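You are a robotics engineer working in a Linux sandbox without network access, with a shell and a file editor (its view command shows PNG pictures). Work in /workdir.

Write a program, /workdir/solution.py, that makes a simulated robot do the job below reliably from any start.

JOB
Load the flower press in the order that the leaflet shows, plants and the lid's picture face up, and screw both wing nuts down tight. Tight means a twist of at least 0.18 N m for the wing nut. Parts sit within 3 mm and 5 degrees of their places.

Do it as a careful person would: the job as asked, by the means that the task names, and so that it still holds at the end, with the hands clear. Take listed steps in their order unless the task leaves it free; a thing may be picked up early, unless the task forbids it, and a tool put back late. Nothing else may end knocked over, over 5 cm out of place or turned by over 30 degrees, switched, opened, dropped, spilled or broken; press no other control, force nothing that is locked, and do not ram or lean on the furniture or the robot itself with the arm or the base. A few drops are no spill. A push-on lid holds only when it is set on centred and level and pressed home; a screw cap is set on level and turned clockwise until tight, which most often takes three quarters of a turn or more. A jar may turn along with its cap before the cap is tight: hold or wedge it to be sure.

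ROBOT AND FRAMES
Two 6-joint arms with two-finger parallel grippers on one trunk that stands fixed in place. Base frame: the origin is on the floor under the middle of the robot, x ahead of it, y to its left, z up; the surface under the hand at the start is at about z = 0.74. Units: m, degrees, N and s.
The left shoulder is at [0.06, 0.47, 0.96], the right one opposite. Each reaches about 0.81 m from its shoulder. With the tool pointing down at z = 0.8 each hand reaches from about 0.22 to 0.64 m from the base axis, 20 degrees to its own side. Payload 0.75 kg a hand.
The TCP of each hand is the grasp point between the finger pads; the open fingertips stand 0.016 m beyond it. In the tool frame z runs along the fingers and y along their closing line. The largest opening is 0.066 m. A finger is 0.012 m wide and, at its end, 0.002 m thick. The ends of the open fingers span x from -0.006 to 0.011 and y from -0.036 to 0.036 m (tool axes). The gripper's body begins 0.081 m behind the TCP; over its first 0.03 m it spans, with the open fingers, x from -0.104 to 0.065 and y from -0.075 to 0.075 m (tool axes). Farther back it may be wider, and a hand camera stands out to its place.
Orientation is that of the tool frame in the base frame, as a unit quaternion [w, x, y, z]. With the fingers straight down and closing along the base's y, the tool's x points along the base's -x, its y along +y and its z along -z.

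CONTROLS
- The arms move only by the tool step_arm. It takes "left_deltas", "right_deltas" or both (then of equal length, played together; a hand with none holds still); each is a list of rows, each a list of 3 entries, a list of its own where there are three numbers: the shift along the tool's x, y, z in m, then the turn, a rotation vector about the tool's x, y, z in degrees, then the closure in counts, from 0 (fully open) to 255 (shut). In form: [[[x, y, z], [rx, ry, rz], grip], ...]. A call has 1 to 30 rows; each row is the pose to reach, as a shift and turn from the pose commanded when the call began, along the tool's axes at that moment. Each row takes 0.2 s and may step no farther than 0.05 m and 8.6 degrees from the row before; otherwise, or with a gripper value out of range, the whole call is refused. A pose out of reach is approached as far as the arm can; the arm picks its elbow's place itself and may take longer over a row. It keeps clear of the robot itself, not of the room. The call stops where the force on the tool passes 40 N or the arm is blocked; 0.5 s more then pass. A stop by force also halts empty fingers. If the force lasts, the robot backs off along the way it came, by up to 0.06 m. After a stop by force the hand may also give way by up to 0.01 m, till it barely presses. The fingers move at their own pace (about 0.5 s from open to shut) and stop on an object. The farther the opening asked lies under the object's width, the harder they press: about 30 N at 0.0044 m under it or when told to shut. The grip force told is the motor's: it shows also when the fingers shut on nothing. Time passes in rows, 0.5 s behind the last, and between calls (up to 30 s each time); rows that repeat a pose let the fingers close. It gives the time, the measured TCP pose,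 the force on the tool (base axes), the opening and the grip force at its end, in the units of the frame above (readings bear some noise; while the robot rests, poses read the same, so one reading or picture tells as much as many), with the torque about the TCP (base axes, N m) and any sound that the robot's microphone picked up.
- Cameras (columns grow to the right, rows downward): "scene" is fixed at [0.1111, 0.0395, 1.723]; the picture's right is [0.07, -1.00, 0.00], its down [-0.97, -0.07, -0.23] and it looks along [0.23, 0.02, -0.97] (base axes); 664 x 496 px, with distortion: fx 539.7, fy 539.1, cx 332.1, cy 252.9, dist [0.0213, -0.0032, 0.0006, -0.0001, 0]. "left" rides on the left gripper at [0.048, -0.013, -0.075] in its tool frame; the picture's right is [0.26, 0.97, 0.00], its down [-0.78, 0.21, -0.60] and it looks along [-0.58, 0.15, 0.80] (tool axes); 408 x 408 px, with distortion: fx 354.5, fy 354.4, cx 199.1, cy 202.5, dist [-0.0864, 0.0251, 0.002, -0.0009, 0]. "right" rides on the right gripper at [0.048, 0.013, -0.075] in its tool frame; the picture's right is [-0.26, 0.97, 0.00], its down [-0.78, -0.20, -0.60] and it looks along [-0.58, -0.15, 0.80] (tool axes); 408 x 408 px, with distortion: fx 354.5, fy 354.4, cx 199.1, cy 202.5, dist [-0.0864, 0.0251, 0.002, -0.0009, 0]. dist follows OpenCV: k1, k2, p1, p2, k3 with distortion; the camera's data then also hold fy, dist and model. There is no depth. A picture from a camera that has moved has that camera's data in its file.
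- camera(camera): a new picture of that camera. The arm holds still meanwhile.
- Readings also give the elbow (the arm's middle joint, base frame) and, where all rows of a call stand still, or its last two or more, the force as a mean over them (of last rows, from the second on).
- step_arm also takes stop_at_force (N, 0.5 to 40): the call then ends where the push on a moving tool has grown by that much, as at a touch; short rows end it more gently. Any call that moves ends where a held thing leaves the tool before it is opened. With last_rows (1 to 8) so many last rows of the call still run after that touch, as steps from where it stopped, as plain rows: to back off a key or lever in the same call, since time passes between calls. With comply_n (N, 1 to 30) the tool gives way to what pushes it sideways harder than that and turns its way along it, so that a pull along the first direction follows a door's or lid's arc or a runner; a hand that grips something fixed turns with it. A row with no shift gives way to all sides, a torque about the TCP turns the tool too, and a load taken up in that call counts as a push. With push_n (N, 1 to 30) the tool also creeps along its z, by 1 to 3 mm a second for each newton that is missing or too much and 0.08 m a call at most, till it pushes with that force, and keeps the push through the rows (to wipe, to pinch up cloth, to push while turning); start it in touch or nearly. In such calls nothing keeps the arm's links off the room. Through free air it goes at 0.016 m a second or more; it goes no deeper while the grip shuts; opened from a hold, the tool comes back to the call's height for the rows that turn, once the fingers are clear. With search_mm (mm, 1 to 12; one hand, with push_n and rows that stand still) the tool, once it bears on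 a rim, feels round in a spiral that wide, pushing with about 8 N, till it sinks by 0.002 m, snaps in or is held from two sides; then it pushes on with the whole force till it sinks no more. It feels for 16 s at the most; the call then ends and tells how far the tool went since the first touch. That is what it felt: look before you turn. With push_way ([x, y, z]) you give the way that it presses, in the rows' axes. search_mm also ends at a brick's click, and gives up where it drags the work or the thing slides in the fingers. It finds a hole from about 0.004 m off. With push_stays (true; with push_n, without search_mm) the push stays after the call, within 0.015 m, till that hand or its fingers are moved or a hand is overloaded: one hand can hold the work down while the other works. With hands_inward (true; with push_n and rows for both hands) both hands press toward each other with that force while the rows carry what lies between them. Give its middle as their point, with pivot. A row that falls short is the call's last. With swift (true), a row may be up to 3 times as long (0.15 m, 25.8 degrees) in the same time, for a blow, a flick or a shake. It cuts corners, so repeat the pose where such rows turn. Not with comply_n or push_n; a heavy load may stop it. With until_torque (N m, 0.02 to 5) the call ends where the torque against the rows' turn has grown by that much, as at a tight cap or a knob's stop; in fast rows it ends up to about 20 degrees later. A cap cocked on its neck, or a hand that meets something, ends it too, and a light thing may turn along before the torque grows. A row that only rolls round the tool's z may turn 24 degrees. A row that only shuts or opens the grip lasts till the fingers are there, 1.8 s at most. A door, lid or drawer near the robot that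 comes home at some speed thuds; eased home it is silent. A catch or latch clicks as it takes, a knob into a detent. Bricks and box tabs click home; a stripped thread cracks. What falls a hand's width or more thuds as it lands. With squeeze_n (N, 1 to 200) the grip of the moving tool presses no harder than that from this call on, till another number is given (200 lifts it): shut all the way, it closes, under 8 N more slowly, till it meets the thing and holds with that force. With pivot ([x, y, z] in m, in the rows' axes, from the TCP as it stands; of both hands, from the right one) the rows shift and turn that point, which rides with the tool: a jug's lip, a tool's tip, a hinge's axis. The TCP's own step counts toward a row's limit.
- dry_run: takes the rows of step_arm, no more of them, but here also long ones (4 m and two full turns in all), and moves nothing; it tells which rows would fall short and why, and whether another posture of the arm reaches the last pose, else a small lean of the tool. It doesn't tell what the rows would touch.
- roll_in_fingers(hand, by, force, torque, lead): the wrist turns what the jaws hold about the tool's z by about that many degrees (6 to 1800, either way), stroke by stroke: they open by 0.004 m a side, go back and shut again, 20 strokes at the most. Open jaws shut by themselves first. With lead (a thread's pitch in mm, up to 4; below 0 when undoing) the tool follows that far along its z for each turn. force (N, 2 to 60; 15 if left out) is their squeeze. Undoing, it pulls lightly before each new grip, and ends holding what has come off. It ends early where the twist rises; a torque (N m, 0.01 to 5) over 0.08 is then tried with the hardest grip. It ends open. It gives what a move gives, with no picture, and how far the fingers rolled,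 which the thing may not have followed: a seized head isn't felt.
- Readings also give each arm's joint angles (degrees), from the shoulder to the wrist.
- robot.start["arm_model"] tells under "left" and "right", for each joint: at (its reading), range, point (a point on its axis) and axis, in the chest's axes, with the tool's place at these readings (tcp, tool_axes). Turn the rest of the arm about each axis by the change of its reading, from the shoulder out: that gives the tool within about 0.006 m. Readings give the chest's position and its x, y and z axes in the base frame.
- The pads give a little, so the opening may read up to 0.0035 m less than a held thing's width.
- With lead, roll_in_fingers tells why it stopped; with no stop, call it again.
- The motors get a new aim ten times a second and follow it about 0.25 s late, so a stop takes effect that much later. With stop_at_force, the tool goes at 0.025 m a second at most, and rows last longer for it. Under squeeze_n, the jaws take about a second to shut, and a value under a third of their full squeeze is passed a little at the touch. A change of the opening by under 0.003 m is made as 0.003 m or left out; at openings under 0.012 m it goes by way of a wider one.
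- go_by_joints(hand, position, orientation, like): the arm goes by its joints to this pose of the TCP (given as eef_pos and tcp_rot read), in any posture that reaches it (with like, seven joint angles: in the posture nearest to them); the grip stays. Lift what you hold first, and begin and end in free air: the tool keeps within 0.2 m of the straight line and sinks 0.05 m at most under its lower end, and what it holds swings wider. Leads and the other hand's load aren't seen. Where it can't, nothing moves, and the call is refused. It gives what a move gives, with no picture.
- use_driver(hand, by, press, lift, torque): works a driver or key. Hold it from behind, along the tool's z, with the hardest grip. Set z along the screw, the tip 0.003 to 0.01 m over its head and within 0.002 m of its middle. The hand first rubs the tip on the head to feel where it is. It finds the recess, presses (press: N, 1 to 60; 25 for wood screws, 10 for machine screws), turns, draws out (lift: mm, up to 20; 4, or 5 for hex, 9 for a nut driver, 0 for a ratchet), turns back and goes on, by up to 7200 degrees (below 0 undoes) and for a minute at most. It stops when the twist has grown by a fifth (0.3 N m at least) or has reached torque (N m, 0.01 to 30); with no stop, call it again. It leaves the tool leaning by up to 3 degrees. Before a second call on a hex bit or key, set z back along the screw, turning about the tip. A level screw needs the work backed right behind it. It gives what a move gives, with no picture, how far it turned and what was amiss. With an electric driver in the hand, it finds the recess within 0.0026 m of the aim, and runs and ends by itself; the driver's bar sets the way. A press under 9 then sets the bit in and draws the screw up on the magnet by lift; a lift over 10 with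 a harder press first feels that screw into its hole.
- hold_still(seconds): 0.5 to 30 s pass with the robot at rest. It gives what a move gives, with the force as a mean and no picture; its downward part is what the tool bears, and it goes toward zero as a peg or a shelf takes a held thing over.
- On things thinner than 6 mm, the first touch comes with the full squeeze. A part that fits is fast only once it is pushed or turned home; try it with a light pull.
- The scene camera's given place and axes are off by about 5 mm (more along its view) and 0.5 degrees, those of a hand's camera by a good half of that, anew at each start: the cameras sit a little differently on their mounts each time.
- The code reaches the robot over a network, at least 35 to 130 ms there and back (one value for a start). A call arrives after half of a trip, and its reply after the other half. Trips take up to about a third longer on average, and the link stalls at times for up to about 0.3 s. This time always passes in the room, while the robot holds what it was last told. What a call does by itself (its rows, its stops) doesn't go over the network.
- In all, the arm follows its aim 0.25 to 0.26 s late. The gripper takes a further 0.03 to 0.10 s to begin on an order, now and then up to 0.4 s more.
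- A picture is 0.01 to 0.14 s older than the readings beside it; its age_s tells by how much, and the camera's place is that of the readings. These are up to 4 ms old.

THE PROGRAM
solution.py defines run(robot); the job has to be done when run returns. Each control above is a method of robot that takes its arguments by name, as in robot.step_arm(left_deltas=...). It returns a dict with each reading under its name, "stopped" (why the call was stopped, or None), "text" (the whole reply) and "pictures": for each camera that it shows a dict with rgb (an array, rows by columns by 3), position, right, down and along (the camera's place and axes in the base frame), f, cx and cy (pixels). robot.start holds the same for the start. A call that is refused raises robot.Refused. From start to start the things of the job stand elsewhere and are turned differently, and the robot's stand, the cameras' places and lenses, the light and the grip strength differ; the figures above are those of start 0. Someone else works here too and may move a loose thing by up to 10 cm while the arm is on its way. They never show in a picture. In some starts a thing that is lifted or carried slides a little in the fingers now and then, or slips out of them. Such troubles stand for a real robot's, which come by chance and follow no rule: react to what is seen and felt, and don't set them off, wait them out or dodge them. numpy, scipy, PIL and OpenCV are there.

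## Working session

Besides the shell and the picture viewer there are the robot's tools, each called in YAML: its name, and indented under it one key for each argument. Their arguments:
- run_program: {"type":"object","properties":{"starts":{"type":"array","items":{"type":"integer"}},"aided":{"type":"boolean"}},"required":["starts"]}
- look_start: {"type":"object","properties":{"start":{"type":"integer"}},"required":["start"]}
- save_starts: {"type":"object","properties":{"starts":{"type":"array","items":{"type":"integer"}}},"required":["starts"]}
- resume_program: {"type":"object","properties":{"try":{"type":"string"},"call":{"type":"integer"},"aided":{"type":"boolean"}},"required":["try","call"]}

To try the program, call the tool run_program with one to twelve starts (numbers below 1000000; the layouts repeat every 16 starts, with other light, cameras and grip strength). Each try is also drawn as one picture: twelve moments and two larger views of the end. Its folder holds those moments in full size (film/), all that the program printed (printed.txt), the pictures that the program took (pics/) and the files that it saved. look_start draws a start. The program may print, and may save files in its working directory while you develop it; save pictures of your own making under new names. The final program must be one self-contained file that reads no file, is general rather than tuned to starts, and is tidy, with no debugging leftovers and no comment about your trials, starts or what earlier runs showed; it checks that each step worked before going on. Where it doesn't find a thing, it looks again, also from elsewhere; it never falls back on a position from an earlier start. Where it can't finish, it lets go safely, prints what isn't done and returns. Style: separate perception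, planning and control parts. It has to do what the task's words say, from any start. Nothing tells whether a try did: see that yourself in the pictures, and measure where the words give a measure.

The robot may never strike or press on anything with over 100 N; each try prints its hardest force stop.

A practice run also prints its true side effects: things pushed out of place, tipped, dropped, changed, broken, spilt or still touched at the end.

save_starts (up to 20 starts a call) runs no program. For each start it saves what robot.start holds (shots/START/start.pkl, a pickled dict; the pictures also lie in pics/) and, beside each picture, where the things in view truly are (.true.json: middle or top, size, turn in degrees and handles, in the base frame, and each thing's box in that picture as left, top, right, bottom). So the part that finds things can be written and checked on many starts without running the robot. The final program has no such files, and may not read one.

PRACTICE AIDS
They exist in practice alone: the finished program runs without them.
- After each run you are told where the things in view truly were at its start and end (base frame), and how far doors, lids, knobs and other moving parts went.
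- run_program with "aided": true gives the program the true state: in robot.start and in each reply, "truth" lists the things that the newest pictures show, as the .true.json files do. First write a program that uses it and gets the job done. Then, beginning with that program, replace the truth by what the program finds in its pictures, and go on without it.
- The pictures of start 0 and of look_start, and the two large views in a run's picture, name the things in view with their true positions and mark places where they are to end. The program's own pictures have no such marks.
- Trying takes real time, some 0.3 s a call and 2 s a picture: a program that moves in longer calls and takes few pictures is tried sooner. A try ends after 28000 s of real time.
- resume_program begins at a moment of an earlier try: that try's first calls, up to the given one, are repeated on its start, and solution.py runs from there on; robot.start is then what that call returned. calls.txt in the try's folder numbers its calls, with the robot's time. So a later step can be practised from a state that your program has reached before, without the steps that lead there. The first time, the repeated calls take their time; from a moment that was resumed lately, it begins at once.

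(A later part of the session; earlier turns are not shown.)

```bash
cd /workdir; cat src/30_find.py src/40_scene.py
```

```text
# ======================================================================================================
# Perception II: finding things anywhere in pictures
# ======================================================================================================

# A colour is log(red / green), log(blue / green) and log(brightness), against the board's; then its tolerances
PALETTE = {"board": ((0, 0, 0), (0.06, 0.06, 0.4)),
           "table": ((-0.16, -0.28, 0.45), (0.06, 0.08, 0.35)),
           "wood": ((0.32, -0.63, 0.22), (0.08, 0.16, 0.33)),
           "white": ((0.04, -0.18, 0.95), (0.09, 0.15, 0.33)),
           "leaf": ((-0.23, -0.56, 0.42), (0.14, 0.22, 0.4)),
           "teal": ((-0.30, -0.21, 0.58), (0.11, 0.08, 0.38)),
           "petal": ((0.6, 0.6, 0.1), (0.45, 0.45, 0.55))}
USUAL_BOARD_COLOUR = np.array([-0.02, 0.08, 4.33])
RED = len(PALETTE)


def grid(x, y, step, z=0.0):
    """Points over a level oblong, in rows along y and columns along x."""
    columns, rows = np.meshgrid(np.arange(x[0], x[1] + step / 2, step), np.arange(y[0], y[1] + step / 2, step))
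    return np.dstack([columns, rows, np.full(rows.shape, z)])


class Pattern:
    """Patches of points in a thing's frame, each with a colour and how much that colour there speaks for the thing."""

    def __init__(self, *patches):
        self.points = np.vstack([points for points, _, _ in patches])
        self.colours = np.concatenate([np.full(len(p), list(PALETTE).index(colour)) for p, colour, _ in patches])
        self.weights = np.concatenate([np.full(len(p), weight / len(p)) for p, _, weight in patches])


def beside(shape, distance, every=2):
    """Points at a distance outside a slab's rim."""
    return (shape.points + distance * shape.normals)[shape.edge < 4][::every]


def plate_pattern(kind):
    shape = PLATES.get(kind, BASE)
    points = np.r_[grid((-0.063, 0.063), (-0.014, 0.014), 0.007).reshape(-1, 3), beside(shape, -0.004)]
    x, y = points[:, :2].T / MM
    if kind == "fern":
        outside = np.maximum(np.abs(y) - 19 * (65 - x) / 120, -55 - x)
    else:
        outside = np.min([np.hypot(x - flower, y) for flower in (-42, 0, 42)], 0) - 17
    ground, figure = {"pansy": ("white", "petal"), "fern": ("white", "leaf"), "lid": ("teal", "white")}.get(
        kind, ("wood", "wood"))
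    return Pattern((points[outside > 4], ground, 0.6), (points[outside < -3], figure, 0.4),
                   (beside(shape, 0.005), ground, -0.4))


PATTERNS = {kind: plate_pattern(kind) for kind in list(PLATES) + ["base"]}
PATTERNS["kit"] = Pattern((apply(BOARD_PLACE, beside(BOARD, -0.008, 1)), "board", 0.6),
                          (apply(BOARD_PLACE, beside(BOARD, 0.008, 1)), "board", -0.6),
                          (beside(BASE, -0.006), "wood", 0.4), (beside(BASE, 0.008), "wood", -0.3))


class Sight:
    """A picture from a place that is taken as known: how like each colour its pixels are, where nothing hides them."""

    def __init__(self, view, screens):
        camera = view.camera.pose()
        self.view, self.screens, self.to_camera = copy.copy(view), screens, inverse(camera)
        self.view.camera = Thing(view.camera.belief, camera)
        pixels = grid((2, view.size[0] - 2), (2, view.size[1] - 2), 4)[..., :2]
        ground = self.view.on_level(pixels, REST_Z)
        clear = ~hidden(screens, camera[:3, 3], ground, 4 * MM)
        self.clear = cv2.resize(np.float32(clear.reshape(pixels.shape[:2])), view.size.tolist())
        self.clear[[0, -1]] = self.clear[:, [0, -1]] = 0
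        distances = np.linalg.norm(ground - camera[:3, 3], axis=1)
        smooth = cv2.GaussianBlur(view.image, (0, 0), 0.002 * view.focal[0] / np.percentile(distances, 25))
        red, green, blue = np.moveaxis(np.log(smooth + 8), -1, 0)
        colours = np.dstack([red - green, blue - green, (red + green + blue) / 3])
        on_table = clear & (np.linalg.norm(ground[:, :2] - WORK_MIDDLE, axis=1) < 0.3)
        colours -= self._board_colour(view.sample(pixels, colours).reshape(-1, 3)[on_table])
        maps = [np.exp(-0.5 * np.square((colours - mean) / width).sum(2)) for mean, width in PALETTE.values()]
        self.maps = np.float32(np.dstack(maps + [redness(view.image)]) * self.clear[..., None])

    @staticmethod
    def _board_colour(colours):
        """The colour that this camera gives the board, judged from samples that are mostly of board and table."""
        means, widths = np.transpose([PALETTE["board"], PALETTE["table"]], (1, 0, 2))
        offsets, board = (colours[:, None] - means).reshape(-1, 3), USUAL_BOARD_COLOUR
        for slack in (2, 1.5, 1):
            weights = np.exp(-0.5 * np.square((offsets - board) / (slack * widths.mean(0))).sum(1))
            board = (weights @ offsets + 10 * board) / (weights.sum() + 10)
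        return board


def likeness(sights, points, colours):
    """How like these colours the points look, on average over the sights that show them."""
    total, seen = 0, 0
    for sight in sights:
        pixels = np.clip(sight.view.pixels(apply(sight.to_camera, points)) + 0.5, 0, sight.view.size - 1).astype(int)
        total = total + sight.maps[pixels[..., 1], pixels[..., 0], colours]
        seen = seen + sight.clear[pixels[..., 1], pixels[..., 0]]
    return total / np.maximum(seen, 1)


def rating(sights, pattern, poses):
    """From 0 to 1: how well a pattern agrees with the sights at each of the poses."""
    points = pattern.points @ poses[:, :3, :3].transpose(0, 2, 1) + poses[:, None, :3, 3]
    return likeness(sights, points, pattern.colours) @ pattern.weights


def scan(sights, pattern, area, yaws, count):
    """The level poses over a grid of points at which a pattern agrees best with the sights, well apart."""
    step = area[0, 1, 0] - area[0, 0, 0]
    charts = {colour: np.float32(likeness(sights, area, colour)) for colour in set(pattern.colours)}
    reach = int(np.linalg.norm(pattern.points, axis=1).max() / step) + 1
    responses = []
    for yaw in yaws:
        columns, rows = np.rint(apply(turn(z=yaw), pattern.points)[:, :2] / step).astype(int).T + reach
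        kernels = np.zeros((len(PALETTE), 2 * reach + 1, 2 * reach + 1), np.float32)
        np.add.at(kernels, (pattern.colours, rows, columns), pattern.weights)
        responses.append(sum(cv2.filter2D(chart, -1, kernels[colour], borderType=cv2.BORDER_CONSTANT)
                             for colour, chart in charts.items()))
    response, best_yaw, poses = np.max(responses, 0), np.argmax(responses, 0), []
    for _ in range(count):
        cell = np.unravel_index(response.argmax(), response.shape)
        poses.append(frame(origin=area[cell]) @ turn(z=yaws[best_yaw[cell]]))
        response[np.all(np.abs(apply(inverse(poses[-1]), area)[..., :2]) < (0.11, 0.04), -1)] = -1
    return poses


def seek(sights, pattern, pose, deviations, rng):
    """The pose near a given one at which a pattern agrees best with the sights, and how well it does."""
    def score(poses, _):
        surprise = np.square(twists_from(pose, poses) / (deviations + 1e-9)).sum(1)
        return rating(sights, pattern, poses) - 0.002 * surprise

    stages = ((0, 25, 0.5), (0, 15, 0.3), (0, 10, 0.2), (0, 6, 0.1), (0, 4, 0.05), (0, 1, 0))
    factor = np.diag(deviations)
    return anneal(score, scattered(np.tile(pose, (1200, 1, 1)), factor, rng), factor, stages, rng, population=400)


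def red_spots(sights, area):
    """The middles of the red patches over a grid of points that are large enough for a nut, the largest first."""
    chart = cv2.GaussianBlur(np.float32(likeness(sights, area, RED)), (0, 0), 0.007 / (area[0, 1, 0] - area[0, 0, 0]))
    spots = []
    while chart.max() > 0.12:
        near = np.linalg.norm(area - area[np.unravel_index(chart.argmax(), chart.shape)], axis=2) < 0.028
        spots.append(chart[near] @ area[near] / chart[near].sum())
        chart[near] = 0
    return spots


class Silhouette:
    """The red patch around a spot of one sight, to be compared with nut poses."""

    SIZE = 72

    def __init__(self, sight, spot):
        self.view, self.to_camera = sight.view, sight.to_camera
        self.step = self.view.focal[0] * 0.080 / max(apply(self.to_camera, spot)[2], 0.05) / self.SIZE
        self.corner = self.view.project(spot) - self.step * (self.SIZE - 1) / 2
        pixels = self.corner + self.step * grid((0, self.SIZE - 1), (0, self.SIZE - 1), 1)[..., :2]
        behind = hidden(sight.screens, inverse(self.to_camera)[:3, 3], self.view.on_level(pixels, spot[2]))
        self.clear = (self.view.shows(pixels) & ~behind.reshape(pixels.shape[:2])) * 1.0
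        self.red = redness(self.view.sample(pixels)) * self.clear

    def overlap(self, pose):
        """Intersection and union of the patch and a nut at this pose."""
        mask = np.zeros(self.red.shape, np.uint8)
        for solid in NUT.solids:
            corners = (self.view.pixels(apply(self.to_camera @ pose, solid.corners)) - self.corner) / self.step
            cv2.fillConvexPoly(mask, cv2.convexHull((corners * 16).astype(np.int32)), 1, shift=4)
        common = (mask * self.red).sum()
        return common, (mask * self.clear).sum() + self.red.sum() - common


def seek_nut(sights, poses, deviations, rng):
    """The pose of a nut, starting from some guesses, that best explains its red patches, and how well it does."""
    patches = [Silhouette(sight, apply(poses[0], NUT.middle)) for sight in sights]
    patches = [patch for patch in patches if patch.clear.any()]
    centred = frame(origin=-NUT.middle)

    def score(candidates, _):
        counts = np.array([np.sum([(0, 1)] + [p.overlap(pose @ centred) for p in patches], 0) for pose in candidates])
        return counts[:, 0] / counts[:, 1]

    stages = ((0, 20, 1.0), (0, 15, 0.7), (0, 10, 0.5), (0, 6, 0.3), (0, 4, 0.2), (0, 1, 0))
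    pose, match = anneal(score, np.array(poses) @ inverse(centred), np.diag(deviations), stages, rng, population=240)
    return pose @ centred, match


def nut_attitudes(spot):
    """The ways in which a nut can stand or lie with its middle at a spot."""
    attitudes = [(0, 0), (180, 0), (118, 0), (96, 11), (96, -11), (60, 0), (140, 0)]
    return [frame(origin=spot) @ turn(z=yaw * DEG) @ turn(x=tilt * DEG) @ turn(z=roll * DEG) @ frame(origin=-NUT.middle)
            for tilt, roll in attitudes for yaw in range(0, 360, 15)]


# ======================================================================================================
# Perception III: the scene as a whole
# ======================================================================================================

class Scene:
    """The robot's hands and cameras, the kit, and the plates and nuts, all in one belief."""

    def __init__(self, start):
        self.belief, self.rng = Belief(), np.random.default_rng(0)
        self.hands = {}
        self.cameras = {"scene": Thing(self.belief, picture_pose(start["pictures"]["scene"]), spread(8, 0.6))}
        for side in SIDES:
            kinematics = Kinematics(start["arm_model"][side], np.array(start["chest position"]))
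            self.hands[side] = Hand(self.belief, kinematics, kinematics.read(start, side))
            self.cameras[side] = self._hand_camera(side, start)
        self.board, self.base, self.fixtures, self.pieces, self.stack = None, None, [], [], []

    def _hand_camera(self, side, start):
        """A hand's camera, placed in the tool frame by where it sees its own fingers."""
        camera = Thing(self.belief, CAMERA_MOUNTS[side], spread((2.2, 1.6, 4), 0.3))
        fingers = Thing(self.belief, np.eye(4), shape=Fingers(side, start[side + "_finger_gap"]))
        fit = Fit(View(start["pictures"][side], camera), [fingers], list, (25, 15, 8, 4, 3, 2, 2))
        fit.keep() if fit.share()[0] > 0.4 else fit.undo()
        camera.holder = self.hands[side]
        return camera

    def kit(self):
        """The kit's frame: the place of the base on the board."""
        return self.board.pose() @ inverse(BOARD_PLACE)

    def loose(self, *kinds):
        return [thing for thing in self.pieces if thing.kind in kinds and not thing.holder]

    def held(self, side):
        return [thing for thing in self.pieces if thing.holder is self.hands[side]]

    def press(self):
        return [self.base] + [thing for thing in self.pieces if thing.holder is self.base]

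    def stack_height(self):
        return sum(plate.shape.thickness for plate in self.stack)

    def nut_on(self, bolt):
        """The nut that sits on a bolt, or None."""
        return next((thing for thing in self.press() if thing.kind == "nut"
                     and np.linalg.norm((thing.local()[:3, 3] - HOLES[bolt])[:2]) < 0.01), None)

    def slabs(self, ignore=()):
        return [(thing.shape, thing.pose()) for thing in self.fixtures + self.pieces
                if thing.kind != "nut" and not thing.carried() and thing not in ignore]

    def screens(self):
        """Everything that can hide something, with its owner."""
        things = [thing for thing in self.fixtures + self.pieces if thing is not self.board]
        return ([(thing, part) for thing in things for part in thing.parts()]
                + [(None, part) for hand in self.hands.values() for part in hand.parts()])

    def sight(self, view):
        leaflet = [(LEAFLET, self.kit())] if self.board else []
        return Sight(view, leaflet + [part for hand in self.hands.values() for part in hand.parts()])

    def register(self, view, without=()):
        """Correct the belief by a picture. Gives the fit, or None where the picture agrees too little with it.

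        A plate or nut that is not where it was believed to be is left out, so that it misleads nothing else.
        """
        things = [thing for thing in self.fixtures + self.pieces if thing not in list(without) + self.stack[:-1]]
        landmarks = [thing for thing in things if thing.kind not in ("rest", "nut") and not thing.carried()]
        vague = np.sqrt(np.diag(self.belief.doubt(view.camera))[3:].max()) > 0.5 * DEG
        near = view.camera.pose()[2, 3] < TABLE_Z + 0.2
        reaches = (14, 8, 5, 3, 2) if near else (8, 5, 3, 2, 1.5)
        for search in [True] if vague else [False, True]:
            guess = search_camera(view, landmarks, self.rng) if search else None
            fit = Fit(view, things, self.screens, reaches, guess)
            lost = [thing for thing in things if thing in self.pieces + [self.base]
                    and fit.support[thing][0] < 0.3 * fit.support[thing][1] - 3]
            if 0 < len(lost) <= 3:
                fit.undo()
                fit = Fit(view, [thing for thing in things if thing not in lost], self.screens, reaches, guess)
            share, count = fit.share()
            if share > 0.45 and count > 25:
                fit.keep()
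                return fit
            fit.undo()
        return None

    def find_kit(self, view):
        """Look for the board with the base on it. Tells whether it was found."""
        sights, area = [self.sight(view)], grid((0.1, 0.9), (-0.6, 0.7), 0.005, BASE_Z)
        pose = scan(sights, PATTERNS["kit"], area, np.arange(-135, -44, 3) * DEG, 1)[0]
        pose, match = seek(sights, PATTERNS["kit"], pose, spread((4, 4, 0), (0, 0, 1.5)), self.rng)
        if match < 0.35:
            return False
        self.board = Thing(self.belief, pose @ BOARD_PLACE, spread((20, 20, 0), (0, 0, 3)), shape=BOARD, kind="board")
        on_board = inverse(BOARD_PLACE)
        self.base = Thing(self.belief, on_board, spread((1.5, 1.5, 0.05), (0.02, 0.02, 0.7)), self.board, BASE, "base")
        self.fixtures = [self.board, self.base]
        self.fixtures += [Thing(self.belief, on_board @ place, None, self.board, REST, "rest") for place in REST_PLACES]
        Fit(sights[0].view, self.fixtures[:2], self.screens, (4, 3, 2))
        for thing in self.fixtures[:2]:
            thing.anchor, self.belief.mean[thing.own] = thing.local(), 0
        return True

    def _area(self):
        middle = self.board.pose()[:2, 3]
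        return grid(middle[0] + np.array([-0.3, 0.3]), middle[1] + np.array([-0.42, 0.42]), 0.004, REST_Z + 0.003)

    def _add(self, kind, pose, deviations):
        self.pieces.append(Thing(self.belief, pose, deviations, shape=PLATES.get(kind, NUT), kind=kind))
        return self.pieces[-1]

    def find_press(self, sights):
        """Put the press where its top is seen, near where it was."""
        top = (self.stack or [self.base])[-1]
        for reach in (1, 4):
            deviations = reach * spread((10, 10, 0), (0, 0, 7))
            pose, match = seek(sights, PATTERNS[top.kind], top.pose(), deviations, self.rng)
            if match > 0.5:
                self.base.put(pose @ inverse(top.pose()) @ self.base.pose(), spread((3, 3, 0.05), (0, 0, 2)), self.board)
                return
        raise Trouble("the press is not to be seen")

    def find_plates(self, sights):
        """Find the plates that are not yet on the press, afresh."""
        self.pieces = [thing for thing in self.pieces if thing.holder]
        top, wanted = self.base.pose() @ shift(z=self.stack_height()), LEAFLET_ORDER[len(self.stack):]
        for kind in PLATES:
            count, found = wanted.count(kind), []
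            for pose in scan(sights, PATTERNS[kind], self._area(), np.arange(0, 360, 8) * DEG, count + 1) if count else ():
                over_press = np.linalg.norm((pose - top)[:2, 3]) < 0.04
                pose[2, 3] = (top[2, 3] + 0.010 if over_press else REST_Z) + PLATES[kind].thickness
                deviations = spread((5, 5, 16 if over_press else 6), (5, 5, 4) if len(sights) > 1 else (1, 1, 4))
                pose, match = seek(sights, PATTERNS[kind], pose, deviations, self.rng)
                if match > 0.45 and not (over_press and (kind != wanted[0] or len(sights) == 1)):
                    found.append((over_press - match, pose))
            for _, pose in sorted(found, key=lambda entry: entry[0])[:count]:
                if kind != "fern" and pose[:3, 0] @ top[:3, 0] < 0:
                    pose = pose @ turn(z=np.pi)
                self._add(kind, pose, spread(3, 3))
        plates = self.loose(*PLATES)
        for sight in sights if plates else ():
            Fit(sight.view, plates, lambda: [(None, part) for part in sight.screens]
                + [(plate, part) for plate in plates for part in plate.parts()], (4, 3, 2, 1.5)).keep()
        for plate in plates:
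            self._settle(plate)

    def _settle(self, plate):
        """A plate that is seen to lie about level on the table, the board or a rest, does so exactly."""
        pose = plate.pose()
        under = floor(self.slabs(self.pieces), apply(pose, np.r_[plate.shape.border, ring(0.005, 4)])).max()
        height = under + plate.shape.thickness
        if abs(pose[2, 3] - height) < 2.5 * MM and slant(pose) < 3.5 * DEG:
            plate.put(shift(*pose[:2, 3], height) @ turn(z=heading(pose)), spread((2, 2, 0.4), (0.3, 0.2, 1)))
        else:
            plate.put(pose, spread(3, (4, 4, 2)))

    def find_nuts(self, sights):
        """Find the nuts afresh, roughly. One that stands on a bolt belongs to the press."""
        self.pieces = [thing for thing in self.pieces if thing.kind != "nut"]
        area = self._area()
        area[..., 2] = floor(self.slabs(), area.reshape(-1, 3)).reshape(area.shape[:2]) + 0.008
        found = [seek_nut(sights, nut_attitudes(spot), spread(3, 9), self.rng) for spot in red_spots(sights, area)[:4]]
        for pose, match in sorted(found, key=lambda entry: -entry[1]):
            others = [thing.pose()[:3, 3] for thing in self.pieces if thing.kind == "nut"]
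            if match > 0.35 and len(others) < 2 and all(np.linalg.norm(pose[:3, 3] - other) > 0.02 for other in others):
                nut = self._add("nut", pose, spread(3, 15))
                for bolt, place in enumerate(apply(self.base.pose(), HOLES)):
                    if np.linalg.norm((pose[:3, 3] - place)[:2]) < 0.006 and slant(pose) < 20 * DEG:
                        self.mount(nut, bolt, pose, 12)

    def mount(self, nut, bolt, pose, doubt):
        """Take a nut as standing on a bolt, with the height and heading of a pose; doubt is that of the heading."""
        local = inverse(self.base.pose()) @ pose
        height = np.clip(local[2, 3], self.stack_height(), BOLT_Z - BASE_Z)
        nut.put(self.base.pose() @ shift(*HOLES[bolt, :2], height) @ turn(z=heading(local)),
                spread((0.4, 0.4, 1), (1, 1, doubt)), self.base)

    def follow(self, thing, views, deviations):
        """Correct the pose of a thing that may have moved a little; search for it if its outline does not fit."""
        thing.loosen(deviations)
        before, shown = thing.pose(), (self.stack or [thing])[-1] if thing is self.base else thing
        if self._confirmed(shown, views):
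            return
        sights = [self.sight(view) for view in views]
        if thing is self.base:
            self.find_press(sights)
        else:
            wide = spread(5, 10) if thing.carried() else spread((5, 5, 0.5), (1, 1, 6))
            if thing.kind == "nut":
                guesses = [before] + list(scattered(np.tile(before, (200, 1, 1)), np.diag(1.5 * wide), self.rng))
                pose, match = seek_nut(sights, guesses, 0.5 * wide, self.rng)
            else:
                pose, match = seek(sights, PATTERNS[thing.kind], before, wide, self.rng)
            if match < 0.55:
                raise Trouble("the %s is not where it was" % thing.kind)
            thing.put(pose, deviations, thing.holder)
        self._confirmed(shown, views)

    def _confirmed(self, thing, views):
        """Register pictures, and tell whether they show a thing where it is believed to be."""
        verdicts = []
        for view in views:
            fit = self.register(view)
            verdicts.append(fit.verdict(thing) if fit else False)
        return True in verdicts and False not in verdicts
```

```bash
cd /workdir; cat src/50_plan.py src/55_plan_plates.py src/57_plan_nuts.py
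```

```text
# ======================================================================================================
# Planning I: room to move, ways through it and places to look from
# ======================================================================================================

class Room:
    """What one arm has to keep clear of, as things stand. The other arm may be given a planned posture."""

    def __init__(self, scene, side, ignore=(), other_q=None, other_arm=True):
        self.scene, self.side, self.hand, self.ignore = scene, side, scene.hands[side], ignore
        self.load = [(solid, thing.local()) for thing in scene.held(side) for solid in thing.shape.solids]
        other = scene.hands[OTHER[side]]
        self.other = other.parts(other_q) if other_arm else []
        self.other += [(solid, other.pose(other_q) @ thing.local())
                       for thing in scene.held(OTHER[side]) for solid in thing.shape.solids if other_arm]
        self.other_skin = skin(self.other) if other_arm else np.array([[0, 0, 9.0]])
        things = [thing for thing in scene.fixtures + scene.pieces if not thing.carried() and thing not in ignore]
        self.points = [np.array([[0, 0, 9.0]])]
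        self.points += [apply(thing.pose(), thing.shape.rim) for thing in things if thing.kind != "board"]
        self.solids = [part for thing in things for part in thing.parts()]
        self.slabs = scene.slabs(ignore)
        self.leaflet = [(LEAFLET, scene.kit())] if scene.board else []
        if scene.base in things:
            self.points.append(skin([(bolt, scene.base.pose()) for bolt in BOLTS]))
        self.points = np.vstack(self.points)

    def near_work(self, parts):
        """The gap between some parts and the table with what lies on it."""
        corners = np.vstack([apply(pose, solid.corners) for solid, pose in parts])
        return min(corners[:, 2].min() - TABLE_Z, clearance(self.solids, corners), clearance(parts, self.points))

    def fits(self, q, gap, fingers=MM):
        """Whether the hand can work at a posture: the fingers close to things, all else well clear."""
        parts = self.hand.parts(q, gap)
        return self.near_work(parts[:2]) > fingers and self.near_work(parts[2:]) > 0.006 and self.near_rest(parts) > 0

    def near_rest(self, parts):
        """The room that is left beyond a safe distance from the leaflet and the other arm."""
        points = skin(parts)
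        gap = min(clearance(parts, self.other_skin), clearance(self.other, points)) - 0.02
        return min(gap, clearance(self.leaflet, points) - 0.005)

    def gap(self, q):
        tool = self.hand.pose(q)
        parts = self.hand.parts(q) + [(solid, tool @ pose) for solid, pose in self.load]
        return min(self.near_work(parts), self.near_rest(parts))

    def straight(self, start, end):
        """The least gap on the way between two postures, along which all joints turn evenly."""
        count = int(np.abs(end - start).max() / (4 * DEG)) + 3
        return min(self.gap(q) for q in between(start, end, np.linspace(0, 1, count)[1:]))

    def route(self, goal, margin=0.02):
        """Postures to pass on the way to a goal, the goal included."""
        start, kinematics = self.hand.q, self.hand.kinematics
        margin = min(margin, self.gap(start) - MM, self.gap(goal) - MM)
        if self.straight(start, goal) > margin:
            return [goal]
        for attempt in range(60):
            stops = []
            for q in (start, goal):
                tool = self.hand.pose(q)
                inward = unit((kinematics.shoulder - tool[:3, 3]) * [1, 1, 0])
                size = 0.05 + 0.004 * attempt
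                away = size * (UP * self.scene.rng.uniform(0.4, 1) + inward * self.scene.rng.uniform(0.1, 1))
                stops.append(self.hand.posture(frame(origin=away + self.scene.rng.normal(0, size / 5, 3)) @ tool))
            if all(q is not None for q in stops):
                way = [start] + stops + [goal]
                if all(self.straight(a, b) > margin for a, b in zip(way, way[1:])):
                    return way[1:]
        raise Trouble("no free way for the %s arm" % self.side)


def camera_poses(target, distances, elevations):
    """Poses of an upright or rolled camera that looks at a target."""
    for distance, elevation, azimuth, roll in itertools.product(distances, elevations, range(-160, 161, 20),
                                                                (0, -45, 45)):
        yield (frame(origin=target) @ turn(z=azimuth * DEG) @ turn(y=(90 + elevation) * DEG)
               @ turn(z=(roll - 90) * DEG) @ shift(z=-distance))


def viewpoint(room, points, distances, elevations, liking=None):
    """A posture from which the hand's camera sees as many of the points as it can."""
    hand, mount = room.hand, room.scene.cameras[room.side].local()
    options = []
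    for camera in camera_poses(points.mean(0), distances, elevations):
        tool = camera @ inverse(mount)
        q = hand.posture(tool, margin=1.0)
        if q is not None:
            local = apply(inverse(camera), points)
            seen = np.all(np.abs(local[:, :2]) < 0.54 * local[:, 2:], 1)
            seen &= ~hidden(room.other + gripper_parts(tool, hand.gap)[:2], camera[:3, 3], points, 3 * MM)
            cost = np.linalg.norm(camera[:3, 3] - points.mean(0)) + 0.03 * np.linalg.norm(q - hand.q)
            options.append((seen.mean() - cost + (liking(camera) if liking else 0), q))
    for _, q in sorted(options, key=lambda option: -option[0]):
        if room.gap(q) > 0.018:
            return q
    return None


# ======================================================================================================
# Planning II: how to hold a plate
# ======================================================================================================

class Grip:
    """A way to hold a thing: the hand, the tool's pose in the thing's frame, where the thing is to go, its width."""

    def __init__(self, side, tool, goal, width=PLATE_WIDTH):
        self.side, self.tool, self.goal, self.width = side, tool, goal, width


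def plate_grips(shape):
    """Tool poses across a plate's width, each with its cost. A lean or a place off the middle gives reach."""
    thick = shape.thickness > 0.008
    depths = [(0.010, 0), (0.007, 1)] if thick else [(shape.thickness + extra, cost) for extra, cost in
                                                     ((0.004, 0), (0.002, 1.5), (-0.0002, 5))]
    for lean, offset, half_turn, (depth, cost) in itertools.product(range(-48, 49, 8), range(-60, 61, 15),
                                                                    (0, np.pi), depths):
        tip = shift(offset * MM, 0, 0.0058 * abs(np.sin(lean * DEG)) - depth)
        yield (cost + (lean / 28) ** 2 + (offset / (30 if thick else 45)) ** 2,
               tip @ turn(y=lean * DEG) @ turn(z=half_turn) @ DOWN @ frame(origin=-FINGERTIP))


def working_postures(hand, tool, height=0.05):
    """The postures at a pose and above it, or None if one of them is out of reach."""
    low = hand.posture(tool, margin=0.6)
    high = None if low is None else hand.posture(raised(tool, height), margin=0.0)
    return None if high is None else (low, high)


def plan_carry(scene, plate, goals):
    """The best grip with which one hand takes a plate to one of the goals, given with their costs. None if none."""
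    options, start = [], plate.pose()
    for side, hand in scene.hands.items():
        for cost, tool in plate_grips(plate.shape):
            picking = working_postures(hand, start @ tool)
            for goal_cost, goal in goals if picking else ():
                placing = working_postures(hand, raised(goal @ tool, 0.006))
                if placing:
                    strain = 0.5 * hand.kinematics.strain(picking[0]) + 1.5 * hand.kinematics.strain(placing[0])
                    options.append((cost + goal_cost + strain, Grip(side, tool, goal), picking, placing))
    rooms = {side: Room(scene, side, ignore=[plate], other_arm=False) for side in SIDES}
    for _, grip, picking, placing in sorted(options, key=lambda option: option[0]):
        room = rooms[grip.side]
        on_surface = apply(grip.tool, FINGERTIP)[2] > -plate.shape.thickness and plate.shape.thickness < 0.008
        if (room.fits(picking[0], OPEN_GAP, -0.7 * MM if on_surface else MM) and room.fits(picking[1], OPEN_GAP)
                and room.fits(placing[0], OPEN_GAP, 0)):
            return grip
    return None


# ======================================================================================================
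# Planning III: how to hold a nut, and how to stand a lying one up
# ======================================================================================================

WINGS_WIDTH, HUB_WIDTH, LEEWAY = 0.040, 0.012, 0.010


def pad_margin(points):
    """How far points of the tool frame lie inside the rim of the finger pads."""
    back = FINGERTIP[2] - points[..., 2]
    return np.minimum(back, 0.00575 + 0.18 * back - np.abs(points[..., 0] - FINGERTIP[0]))


def tool_axes(closing, lean):
    along = rotation(closing * lean) @ unit(closing * closing[2] - UP)
    return np.c_[np.cross(closing, along), closing, along]


def tip_grip(room, pose, axes):
    """A tool pose that closes on both wing tips of a nut, as well inside the pads as the floor lets it."""
    tips, across = apply(pose, NUT.TIPS), unit(np.cross(axes[:, 1], UP))
    down = unit(axes[:, 1] * axes[2, 1] - UP)
    offsets = np.array([a * across + d * down for a in range(-8, 9) for d in np.arange(0, 9, 0.25)]) * MM
    origins = tips.mean(0) - axes @ FINGERTIP + offsets
    ends = [(x, side * (WINGS_WIDTH / 2 + y), 0.016) for x in (-0.002, 0.0095) for side in (-1, 1)
            for y in (0, LEEWAY / 2 + 0.002)]
    corners = (origins[:, None] + ends @ axes.T).reshape(-1, 3)
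    clear = (corners[:, 2] - room.floor(corners, MM)).reshape(len(origins), -1).min(1) > 0.3 * MM
    margins = np.where(clear, pad_margin((tips - origins[:, None]) @ axes).min(1), -1)
    best = (np.minimum(margins, 0.0055) - 0.01 * np.linalg.norm(offsets, axis=1)).argmax()
    return frame(axes, origins[best]), margins[best]


def workable(room, tool, width):
    """The cost of working at a tool pose with the fingers a little wider than this, or None if that cannot be."""
    postures = working_postures(room.hand, tool, 0.04)
    if postures and room.fits(postures[0], width + LEEWAY, 0.1 * MM) and room.fits(postures[1], width + LEEWAY):
        return 0.5 * room.hand.kinematics.strain(postures[0]) + (slant(tool @ DOWN) / (35 * DEG)) ** 2
    return None


def wing_grips(room, pose, leans):
    """Workable grips on a nut's wing tips: their cost, the tool's pose in the nut's frame, and the width."""
    grips, wings = [], pose[:3, 0]
    slope = np.arcsin(wings[2])
    slopes = {slope - np.clip(slope, -ease, ease) for ease in (0, 7 * DEG, 14 * DEG)} if abs(slope) > 4 * DEG else {0}
    for sign, lean in itertools.product((1, -1), leans):
        closings = [sign * (np.cos(s) * unit(wings * [1, 1, 0]) + np.sin(s) * UP) for s in slopes]
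        tool, margin = max((tip_grip(room, pose, tool_axes(c, lean * DEG)) for c in closings), key=lambda g: g[1])
        cost = workable(room, tool, WINGS_WIDTH) if margin > -0.3 * MM else None
        if cost is not None:
            grips.append((cost + 2 / (1 + margin / MM), inverse(pose) @ tool, WINGS_WIDTH))
    return grips


def hub_grips(room, pose):
    """Workable grips on the two ends of a lying nut's hub, above its wings."""
    grips, bore = [], pose[:3, 2]
    if abs(bore[2]) < 0.55:
        for sign, lean in itertools.product((1, -1), range(-30, 31, 10)):
            axes = tool_axes(sign * bore, lean * DEG)
            tool = frame(axes, apply(pose, (0, 0, HUB_WIDTH / 2)) - 0.003 * axes[:, 2] - axes @ FINGERTIP)
            cost = workable(room, tool, HUB_WIDTH)
            if cost is not None and abs(axes[:, 0] @ pose[:3, 1]) < 0.35:
                grips.append((cost + 4, inverse(pose) @ tool, HUB_WIDTH))
    return grips


def free_spots(room):
    """Level places on the board and on the rests where a nut has room around it, the handiest first."""
    places = [(x, y) for x in (-0.19, -0.115, 0, 0.115, 0.19) for y in (-0.175, -0.131, -0.087, 0)]
    others = [thing.pose()[:3, 3] for thing in room.scene.loose if thing.kind == "nut" and thing not in room.ignore]
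    spots = []
    for x, y in places:
        around = apply(room.scene.kit, np.r_[[[x, y, 0]], ring(0.013, 8) + [x, y, 0]])
        heights = room.floor(around)
        level = np.ptp(heights) < 0.5 * MM and heights[0] < REST_Z + 0.5 * MM
        if level and room.floor(around, 0.012).max() < heights[0] + 0.5 * MM:
            spot = np.r_[around[0, :2], heights[0]]
            if all(np.linalg.norm(other - spot) > 0.06 for other in others):
                spots.append(spot)
    return sorted(spots, key=lambda spot: abs(np.linalg.norm((spot - room.hand.kinematics.shoulder)[:2]) - 0.42))


def resting_on(spot, attitude):
    """The pose of a nut in this attitude that just touches the floor, with its middle over a spot."""
    middle = attitude[:3, :3] @ NUT.middle
    return frame(attitude[:3, :3], spot - [middle[0], middle[1], apply(attitude, NUT.corners)[:, 2].min()])


def plan_set_down(room, grips, goals):
    """The cheapest workable pair of a grip and a goal, with its cost. None if there is none."""
    pairs = [(grip_cost + goal_cost + (slant(goal @ tool @ DOWN) / (35 * DEG)) ** 2, tool, goal, width)
             for grip_cost, tool, width in grips for goal_cost, goal in goals if slant(goal @ tool @ DOWN) < 62 * DEG]
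    for cost, tool, goal, width in sorted(pairs, key=lambda pair: pair[0]):
        q = room.hand.posture(goal @ tool, margin=1.0)
        if q is not None and workable(room, raised(goal @ tool, MM), width) is not None:
            return cost, Grip(room.side, tool, goal, width)
    return None


def plan_stand_up(room, pose):
    """A pick and place that leaves a lying nut upright, or leaning so little that it drops onto its foot."""
    goals = [((rest / 14) ** 2 + 0.1 * rank, resting_on(spot, turn(z=yaw * DEG) @ turn(x=np.sign(pose[2, 1]) * rest * DEG)))
             for rank, spot in enumerate(free_spots(room)) for yaw in range(0, 360, 20) for rest in (0, 10, 20, 28)]
    return plan_set_down(room, wing_grips(room, pose, range(-54, 55, 6)), goals)


def plan_shift(room, pose):
    """A pick and place that leaves a lying nut where, and how, it is easiest to stand up."""
    goals = []
    for rank, spot in enumerate(free_spots(room)):
        outward = spot - room.hand.kinematics.shoulder
        for yaw, side in itertools.product((0, 180, 30, -30, 150, 210), (1, -1)):
            lying = turn(z=np.arctan2(outward[1], outward[0]) + yaw * DEG) @ turn(x=side * 90 * DEG)
            if side * pose[2, 1] > 0:
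                goals.append((0.2 * rank + abs(np.sin(yaw * DEG)) + 2 * (spot[2] > BOARD_Z + MM), resting_on(spot, lying)))
    return plan_set_down(room, wing_grips(room, pose, range(-42, 43, 6)) + hub_grips(room, pose), goals)


def plan_nut_move(scene, nut):
    """The next pick and place on the way to having a nut upright, or None."""
    rooms = [Room(scene, side, ignore=[nut], other_arm=False) for side in SIDES]
    for planner in (plan_stand_up, plan_shift):
        plans = [plan for plan in (planner(room, nut.pose()) for room in rooms) if plan]
        if plans:
            return min(plans, key=lambda plan: plan[0])[1]
    return None
```

```bash
cd /workdir; cat src/70_control.py dev/dbg.py dev/env.py dev/x1.py
```

```text
# ======================================================================================================
# Control: moving soft arms, and taking pictures
# ======================================================================================================

class Arm:
    """Drives one arm so that its readings come to wanted values, in spite of sag and friction."""

    FRICTION = np.array([0.25, 0.7, 0.45, 0.15, 0.2, 0.25]) * DEG
    SAG = np.array([0, -0.146, -0.18, 0, 0, 0]) * DEG  # for each N m of load
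    ROWS = 24

    def __init__(self, rig, side):
        self.rig, self.side, self.hand = rig, side, rig.scene.hands[side]
        self.kinematics = self.hand.kinematics
        self.closure, self.bias = 0, np.zeros(6)
        self.command = self.kinematics.forward(self.hand.q)

    def _lead(self, q, way):
        return self.SAG * self.kinematics.load(q) + self.FRICTION * way + self.bias

    def send(self, poses, **options):
        """One call through these commanded poses. Tells why it stopped early, if it did."""
        steps = [inverse(self.command) @ pose for pose in poses]
        rows = [[step[:3, 3].round(6).tolist(), np.degrees(rotation_vector(step[:3, :3])).round(4).tolist(),
                 self.closure] for step in steps]
        reply = self.rig.call("step_arm", **{self.side + "_deltas": rows}, **options)
        self.command = poses[-1]
        if reply["stopped"]:
            self.command, self.bias = self.kinematics.forward(self.hand.q), np.zeros(6)
        return reply["stopped"]

    def play(self, poses, **options):
        """Go through commanded poses, with steps put in where they lie far apart, and come to rest."""
        rows, before = [], self.command
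        for pose in poses:
            step = twist_to(pose, before)
            count = int(max(np.linalg.norm(step[:3]) / 0.045, np.linalg.norm(step[3:]) / (8 * DEG))) + 1
            rows += [nudged(before, step * i / count) for i in range(1, count + 1)]
            before = pose
        rows.append(before)
        for first in range(0, len(rows), self.ROWS):
            stopped = self.send(rows[first:first + self.ROWS], **options)
            if stopped:
                raise Trouble("the %s arm was stopped: %s" % (self.side, stopped))

    def follow(self, path, learn=True):
        """Go through postures, and learn from where the arm comes to rest.

        A joint that has to turn is led by its friction; one that has not is left slack, so that it sticks.
        """
        poses, before, way = [], self.hand.q, np.zeros(6)
        for q in path:
            way = np.clip(way + (q - before) / (0.02 * DEG), -1, 1)
            poses.append(self.kinematics.forward(q + self._lead(q, way)))
            before = q
        self.play(poses)
        if learn:
            short = np.clip(before - self.hand.q, -3 * DEG, 3 * DEG)
            self.bias += np.where(np.abs(short) > self.FRICTION, 0.8, 0.45) * short

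    def sweep(self, stops):
        """Go to postures in turn, with all joints turning evenly."""
        path, start = [], self.hand.q
        for end in stops:
            length = np.linalg.norm(self.kinematics.forward(end)[:3, 3] - self.kinematics.forward(start)[:3, 3])
            path += list(between(start, end, eased(2 + max(length / 0.025, np.linalg.norm(end - start) / (5 * DEG)))))
            start = end
        self.follow(path)

    def travel(self, goal):
        self.sweep(Room(self.rig.scene, self.side).route(goal))

    def move(self, tool, pace=0.008):
        """Take the tool straight to a true pose, by about pace metres a row."""
        start = self.hand.pose()
        step = twist_to(tool, start)
        count = 1 + max(np.linalg.norm(step[:3]) / pace, np.linalg.norm(step[3:]) / (4 * DEG))
        path = [self.hand.posture(nudged(start, step * share), margin=-1.0) for share in eased(count)]
        if any(q is None for q in path):
            raise Trouble("the %s arm cannot reach" % self.side)
        self.follow(path)

    def as_commanded(self, twist):
        """The change of the command that truly moves the tool by this twist."""
        q = self.hand.q
        true = self.kinematics.jacobian(self.hand.true_joints(q))
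        return self.kinematics.jacobian(q) @ np.linalg.solve(true, twist)

    def slide(self, offset, pace=0.004, **options):
        """Shift the command without turning it, which disturbs the arm least."""
        step = np.r_[self.as_commanded(np.r_[offset, 0, 0, 0])[:3], 0, 0, 0]
        self.play([nudged(self.command, step * share) for share in eased(1 + np.linalg.norm(offset) / pace)], **options)

    def home_in(self, tool, points, within=0.35 * MM):
        """Come down on a true pose until some points of the tool frame stand right over their places.

        Friction leaves the joints the same way behind after the same approach, so each approach corrects the last.
        """
        outward = unit((tool[:3, 3] - self.kinematics.shoulder) * [1, 1, 0])
        aside = 0.005 * outward + 0.009 * np.cross(UP, outward)
        approach = [aside + 0.016 * UP] * 2 + [0.4 * aside + 0.016 * UP] + [h * UP for h in (0.016, 0.012, 0.007, 0.003, 0.001, 0)]
        for attempt in range(10):
            error = twist_to(tool, self.hand.pose())
            misses = apply(tool, points) - apply(self.hand.pose(), points)
            if attempt and np.linalg.norm(misses[:, :2], axis=1).max() < within * (1 + 0.1 * attempt) \
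                    and np.abs(misses[:, 2]).max() < 0.0015 * (1 + 0.1 * attempt):
                return
            turning = np.abs(misses - misses.mean(0)).max(0) > np.array([0.5, 0.5, 2.5]) * within
            if not turning.any() and np.linalg.norm(error[3:]) < DEG:
                error = np.r_[misses.mean(0), 0, 0, 0]
            change = self.as_commanded(error * (1.0 if np.abs(misses).max() > 1.5 * MM else 0.65))
            goal = nudged(self.command, change * (1 if error[3:].any() else [1, 1, 1, 0, 0, 0]))
            if error[3:].any():
                self.play([raised(self.command, 0.012), raised(goal, 0.016)])
            self.play([frame(origin=offset) @ goal for offset in [0.012 * UP] + approach])

    def set_gap(self, gap, squeeze=200):
        """Open or shut the fingers; with a gap of 0 they hold what they meet with this force."""
        self.closure = int(np.clip(round((OPEN_GAP - gap) / (0.2615 * MM)), 0, 255))
        self.send([self.command] * 3, squeeze_n=squeeze)


def eased(count):
    """Shares of a way, for about that many rows that start and end gently."""
    shares = np.arange(1, int(count) + 1) / int(count)
    return shares * shares * (3 - 2 * shares)


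class Rig:
    """The robot: passes calls on and keeps the scene's hands in step with the readings."""

    def __init__(self, robot):
        self.robot, self.scene, self.reply = robot, Scene(robot.start), robot.start
        self.arms = {side: Arm(self, side) for side in SIDES}

    def call(self, name, **arguments):
        try:
            self.reply = getattr(self.robot, name)(**arguments)
        except self.robot.Refused as refusal:
            raise Trouble("%s was refused: %s" % (name, refusal))
        for side, hand in self.scene.hands.items():
            hand.moved_to(hand.kinematics.read(self.reply, side), self.reply[side + "_finger_gap"])
        return self.reply

    def view(self, name):
        return View(self.robot.camera(camera=name)["pictures"][name], self.scene.cameras[name])

    def look(self, name, **options):
        return self.scene.register(self.view(name), **options)


# ---------------- debugging aids
import pickle, time
np.set_printoptions(precision=2, suppress=True, linewidth=200)
KIND={'corrugated card':'card','pansy blotter':'pansy','fern blotter':'fern','flower press lid':'lid'}
def md(t): return t/spread(1,1)
DBG=dict(n=0,truth=None,calls=0,save=True)
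def draw(view,fit=None,sc=2):
    im=cv2.resize((255*(view.image[:,:,::-1]/255)**.75).astype(np.uint8),None,fx=sc,fy=sc,interpolation=cv2.INTER_CUBIC)
    for e in (fit.edges if fit else []):
        if not len(e.points): continue
        u=view.project(apply(e.thing.pose(),e.points));ok=e.found&(abs(e.misses(view.camera.pose(),e.thing.pose()))<1)
        for q,o in zip(u,ok): cv2.circle(im,tuple(np.round(((q+.5)*sc-.5)*16).astype(int)),14,(255,255,0) if o else (255,0,255),-1,cv2.LINE_AA,4)
    return im
def _view(self,name):
    r=self.robot.camera(camera=name);DBG['calls']+=1;t=r.get('truth');DBG['truth']=t['things'] if isinstance(t,dict) else t
    v=View(r['pictures'][name],self.scene.cameras[name]);v.name=name;DBG['n']+=1;v.n=DBG['n'];return v
Rig.view=_view
_call=Rig.call
def call(self,name,**a):
    DBG['calls']+=1;return _call(self,name,**a)
Rig.call=call
_reg=Scene.register
def reg(self,view,*a,**k):
    f=_reg(self,view,*a,**k)
    if f is None or DBG.get('v'): print('   pic',view.n,view.name,'call',DBG['calls'],'FAILED' if f is None else '%.2f %d | '%f.share()+' '.join('%s %d/%d'%(t.kind,*c) for t,c in f.support.items() if c[1]>5 and t.kind not in('rest','board')))
    if DBG['save']: cv2.imwrite('v%03d_%s.jpg'%(view.n,view.name),draw(view,f,1.5))
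    return f
Scene.register=reg
def truth(name): return [t for t in DBG['truth'] if KIND.get(t['name'],t['name'])==name]
def tshow(*names):
    for n in names:
        for t in truth(n): print('   TRUE',n,np.array(t['centre'])*1000,t['yaw'],t['tilt'],t['foot_top_z'])
def true_init(rig):
    sc=rig.scene;v=rig.view('scene');b=truth('flower press base')[0]
    sc.set_kit(shift(*b['centre'][:2],BASE_Z)@turn(z=-np.pi/2))
    for k in PLATES:
        for t in truth(k):
            sc.add(k,shift(*t['centre'][:2],t['centre'][2]+PLATES[k].thickness/2)@turn(z=t['yaw']*DEG),spread((1,1,.3),(.2,.2,1)) if t['tilt']==0 else spread(2,8))
    return v
class _P(pickle.Pickler):
    def persistent_id(self,o):
        for k,v in _SH.items():
            if o is v: return k
        if isinstance(o,type) and globals().get(o.__name__) is o and o.__module__==Scene.__module__: return o.__name__
_SH=dict(NUT=NUT,BASE=BASE,BOARD=BOARD,REST=REST,**{'PLATES["%s"]'%k:v for k,v in PLATES.items()})
def dump(o,name):
    with open(name+'.pkl','wb') as f: _P(f).dump(o)
def guarded(fn):
    def run(robot):
        rig=Rig(robot)
        try: fn(rig)
        except Exception:
            import traceback;print(traceback.format_exc()[-900:]);dump(rig.scene,'scene')
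    return run
class _U(pickle.Unpickler):
    def persistent_load(self,k): return eval(k,globals())
def resumed(path):
    def deco(fn):
        def run(robot):
            rig=Rig.__new__(Rig);rig.robot=robot;rig.scene,A=_U(open(path,'rb')).load()[:2];rig.reply=robot.start;rig.arms={s:Arm(rig,s) for s in SIDES}
            for s,a in rig.arms.items(): a.command,a.bias,a.closure=A[s]
            try: fn(rig)
            except Exception:
                import traceback;print(traceback.format_exc()[-900:]);dump(rig.scene,'scene')
        return run
    return deco
_send=Arm.send
def send(self,poses,**o):
    st=_send(self,poses,**o);r=self.rig.reply
    with open('moves.txt','a') as f: f.write('%d %s n%d q %s cmd-q %s F %s gap %.1f %s\n'%(DBG['calls'],self.side[0],len(poses),self.hand.q/DEG,(self.kinematics.posture(poses[-1])-self.hand.q)/DEG,r[self.side+'_ft_force'],self.hand.gap*1000,' '.join(l for l in r['text'].split('\n') if not l.startswith(('left_','right_','time_s','chest','left joints allow','right joints allow')))[:300]))
    return st
Arm.send=send
import glob,pickle,sys,time,os
import numpy as np
for f in sorted(glob.glob('/workdir/src/*.py')): exec(compile(open(f).read(),f,'exec'))
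np.set_printoptions(precision=2,suppress=True,linewidth=220)
KIND={'corrugated card':'card','pansy blotter':'pansy','fern blotter':'fern','flower press lid':'lid'}
def things_of(t): return t['things'] if isinstance(t,dict) else t
def data(s): return pickle.load(open(glob.glob(f'/workdir/runs/011_start{s}/data.pkl')[0],'rb'))
STARTS=[0,1,2,4,5,6,8,9,13,14,15,40]
def draw(view,fit=None,sc=2,box=None):
    im=cv2.resize((255*(view.image[:,:,::-1]/255)**.75).astype(np.uint8),None,fx=sc,fy=sc,interpolation=cv2.INTER_CUBIC)
    for e in (fit.edges if fit else []):
        if not len(e.points): continue
        u=view.project(apply(e.thing.pose(),e.points));ok=e.found&(abs(e.misses(view.camera.pose(),e.thing.pose()))<1)
        for q,o in zip(u,ok): cv2.circle(im,tuple(np.round(((q+.5)*sc-.5)*16).astype(int)),14,(255,255,0) if o else (255,0,255),-1,cv2.LINE_AA,4)
    return im
def sheet(ims,cols,out='/workdir/view/m.png'):
    H=max(i.shape[0] for i in ims);W=max(i.shape[1] for i in ims);M=np.zeros(((len(ims)+cols-1)//cols*H,cols*W,3),np.uint8)
    for k,i in enumerate(ims): M[k//cols*H:k//cols*H+i.shape[0],k%cols*W:k%cols*W+i.shape[1]]=i
    cv2.imwrite(out,M)
def md(t): return t/spread(1,1)
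class _U(pickle.Unpickler):
    def persistent_load(self,k): return eval(k,globals())
def load(p): return _U(open(p,'rb')).load()

def park(rig, s):
    h=rig.scene.hands[s]; q=h.posture(shift(.22,.47 if s=='left' else -.47,.98)@DOWN)
    if abs(q-h.q).max()>.05: rig.arms[s].travel(q)
def calibrate(rig):
    sc=rig.scene
    for s in SIDES: park(rig,s)
    sc.register(true_init(rig))
    pts=apply(sc.kit@BOARD_PLACE,BOARD.points[::4]*.7)
    for s in SIDES:
        rig.arms[s].travel(viewpoint(Room(sc,s),pts,(.42,),(55,))); rig.look(s)
        rig.arms[s].travel(viewpoint(Room(sc,s),apply(sc.kit,BASE.points),(.28,),(50,))); rig.look(s)
        park(rig,s)
def take(rig,s,p,g,squeeze):
    sc=rig.scene;a=rig.arms[s];h=a.hand
    print('grip',g[:3,3]/MM,slant(g@DOWN)/DEG)
    a.travel(h.posture(raised(p.pose()@g,.05),-1)); p.loosen(spread((2,2,.3),(.2,.2,1))); rig.look(s)
    a.move(raised(p.pose()@g,.022)); rig.look(s)
    a.move(p.pose()@g,.004); rig.look(s); print('grasp err',md(twist_to(h.pose(),p.pose()@g)))
    a.set_gap(0,squeeze); print('gap',h.gap,rig.reply[s+'_grasp_force'])
    p.put(p.pose(),spread((1.5,1.5,1.5),(2,2,2)),h)
    rig.look(s); a.move(raised(h.pose(),.05)); p.loosen(spread(.7,1)); rig.look(s); print('in hand',md(twist_to(p.local(),inverse(g))),h.gap)
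def save_state(rig,name):
    dump((rig.scene,{s:(a.command,a.bias,a.closure) for s,a in rig.arms.items()}),name);print('STATE',name,'at call',DBG['calls'])
def stack(rig):
    sc=rig.scene;calibrate(rig);top=0
    for kind,sq in zip(LEAFLET_ORDER,(7,4,7,4,7,20)):
        p=min([t for t in sc.loose if t.kind==kind and t not in sc.stack],key=lambda t:t.pose()[0,3])
        goal=lambda z: sc.base.pose()@shift(z=z+p.shape.thickness)
        t0=time.time();G=plan_carry(sc,p,[(0,goal(top))]);s=G.side;o=OTHER[s];a=rig.arms[s];h=a.hand
        print('=====',kind,s,sq,'%.1fs'%(time.time()-t0)); park(rig,o)
        take(rig,s,p,G.tool,sq)
        hover=lambda dz: goal(BOLT_Z-BASE_Z+dz)@inverse(p.local())
        a.travel(h.posture(hover(.02),-1))
        rig.arms[o].travel(viewpoint(Room(sc,o),apply(goal(.03),np.r_[p.shape.points,BASE.points-[0,0,.03]]),(.24,.29,.34,.4),(35,45,58)))
        rig.look(o);rig.look(s)
        def err(): return (apply(inverse(sc.base.pose())@p.pose(),HOLES)-HOLES-[0,0,BOLT_Z-BASE_Z+p.shape.thickness])/MM
        a.move(hover(.007))
        for it in range(3):
            c0=DBG['calls'];a.home_in(hover(.0035),apply(p.local(),HOLES));print('  homed',DBG['calls']-c0,err().ravel())
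            rig.look(o);rig.look(s);print('  seen',err().ravel())
            if abs(err()[:,:2]).max()<.5: break
        a.slide(np.array([0,0,-.004-err()[:,2].mean()*MM]),.002);print('    down',err().ravel(),rig.reply[s+'_ft_force'])
        p.loosen(spread(1,2));sc.base.loosen(spread((.5,.5,0),(0,0,.2)));rig.look(o);rig.look(s);print('  seen',err().ravel())
        dz=(top+(.002 if kind=='lid' else .007)-(BOLT_Z-BASE_Z))-err()[:,2].mean()*MM
        if dz<0: a.slide(np.array([0,0,dz]),.003)
        a.set_gap(OPEN_GAP); p.put(goal(top),spread((1.2,1.2,.2),(.1,.1,.6))); top+=p.shape.thickness; sc.stack.append(p)
        a.move(raised(h.pose(),.05)); sc.base.loosen(spread((1,1,0),(0,0,.4))); rig.look(o);rig.look(s); tshow('flower press base');print('  base',sc.base.pose()[:2,3]/MM,heading(sc.base.pose())/DEG)
    for s in SIDES: park(rig,s)
    save_state(rig,'stacked')
```

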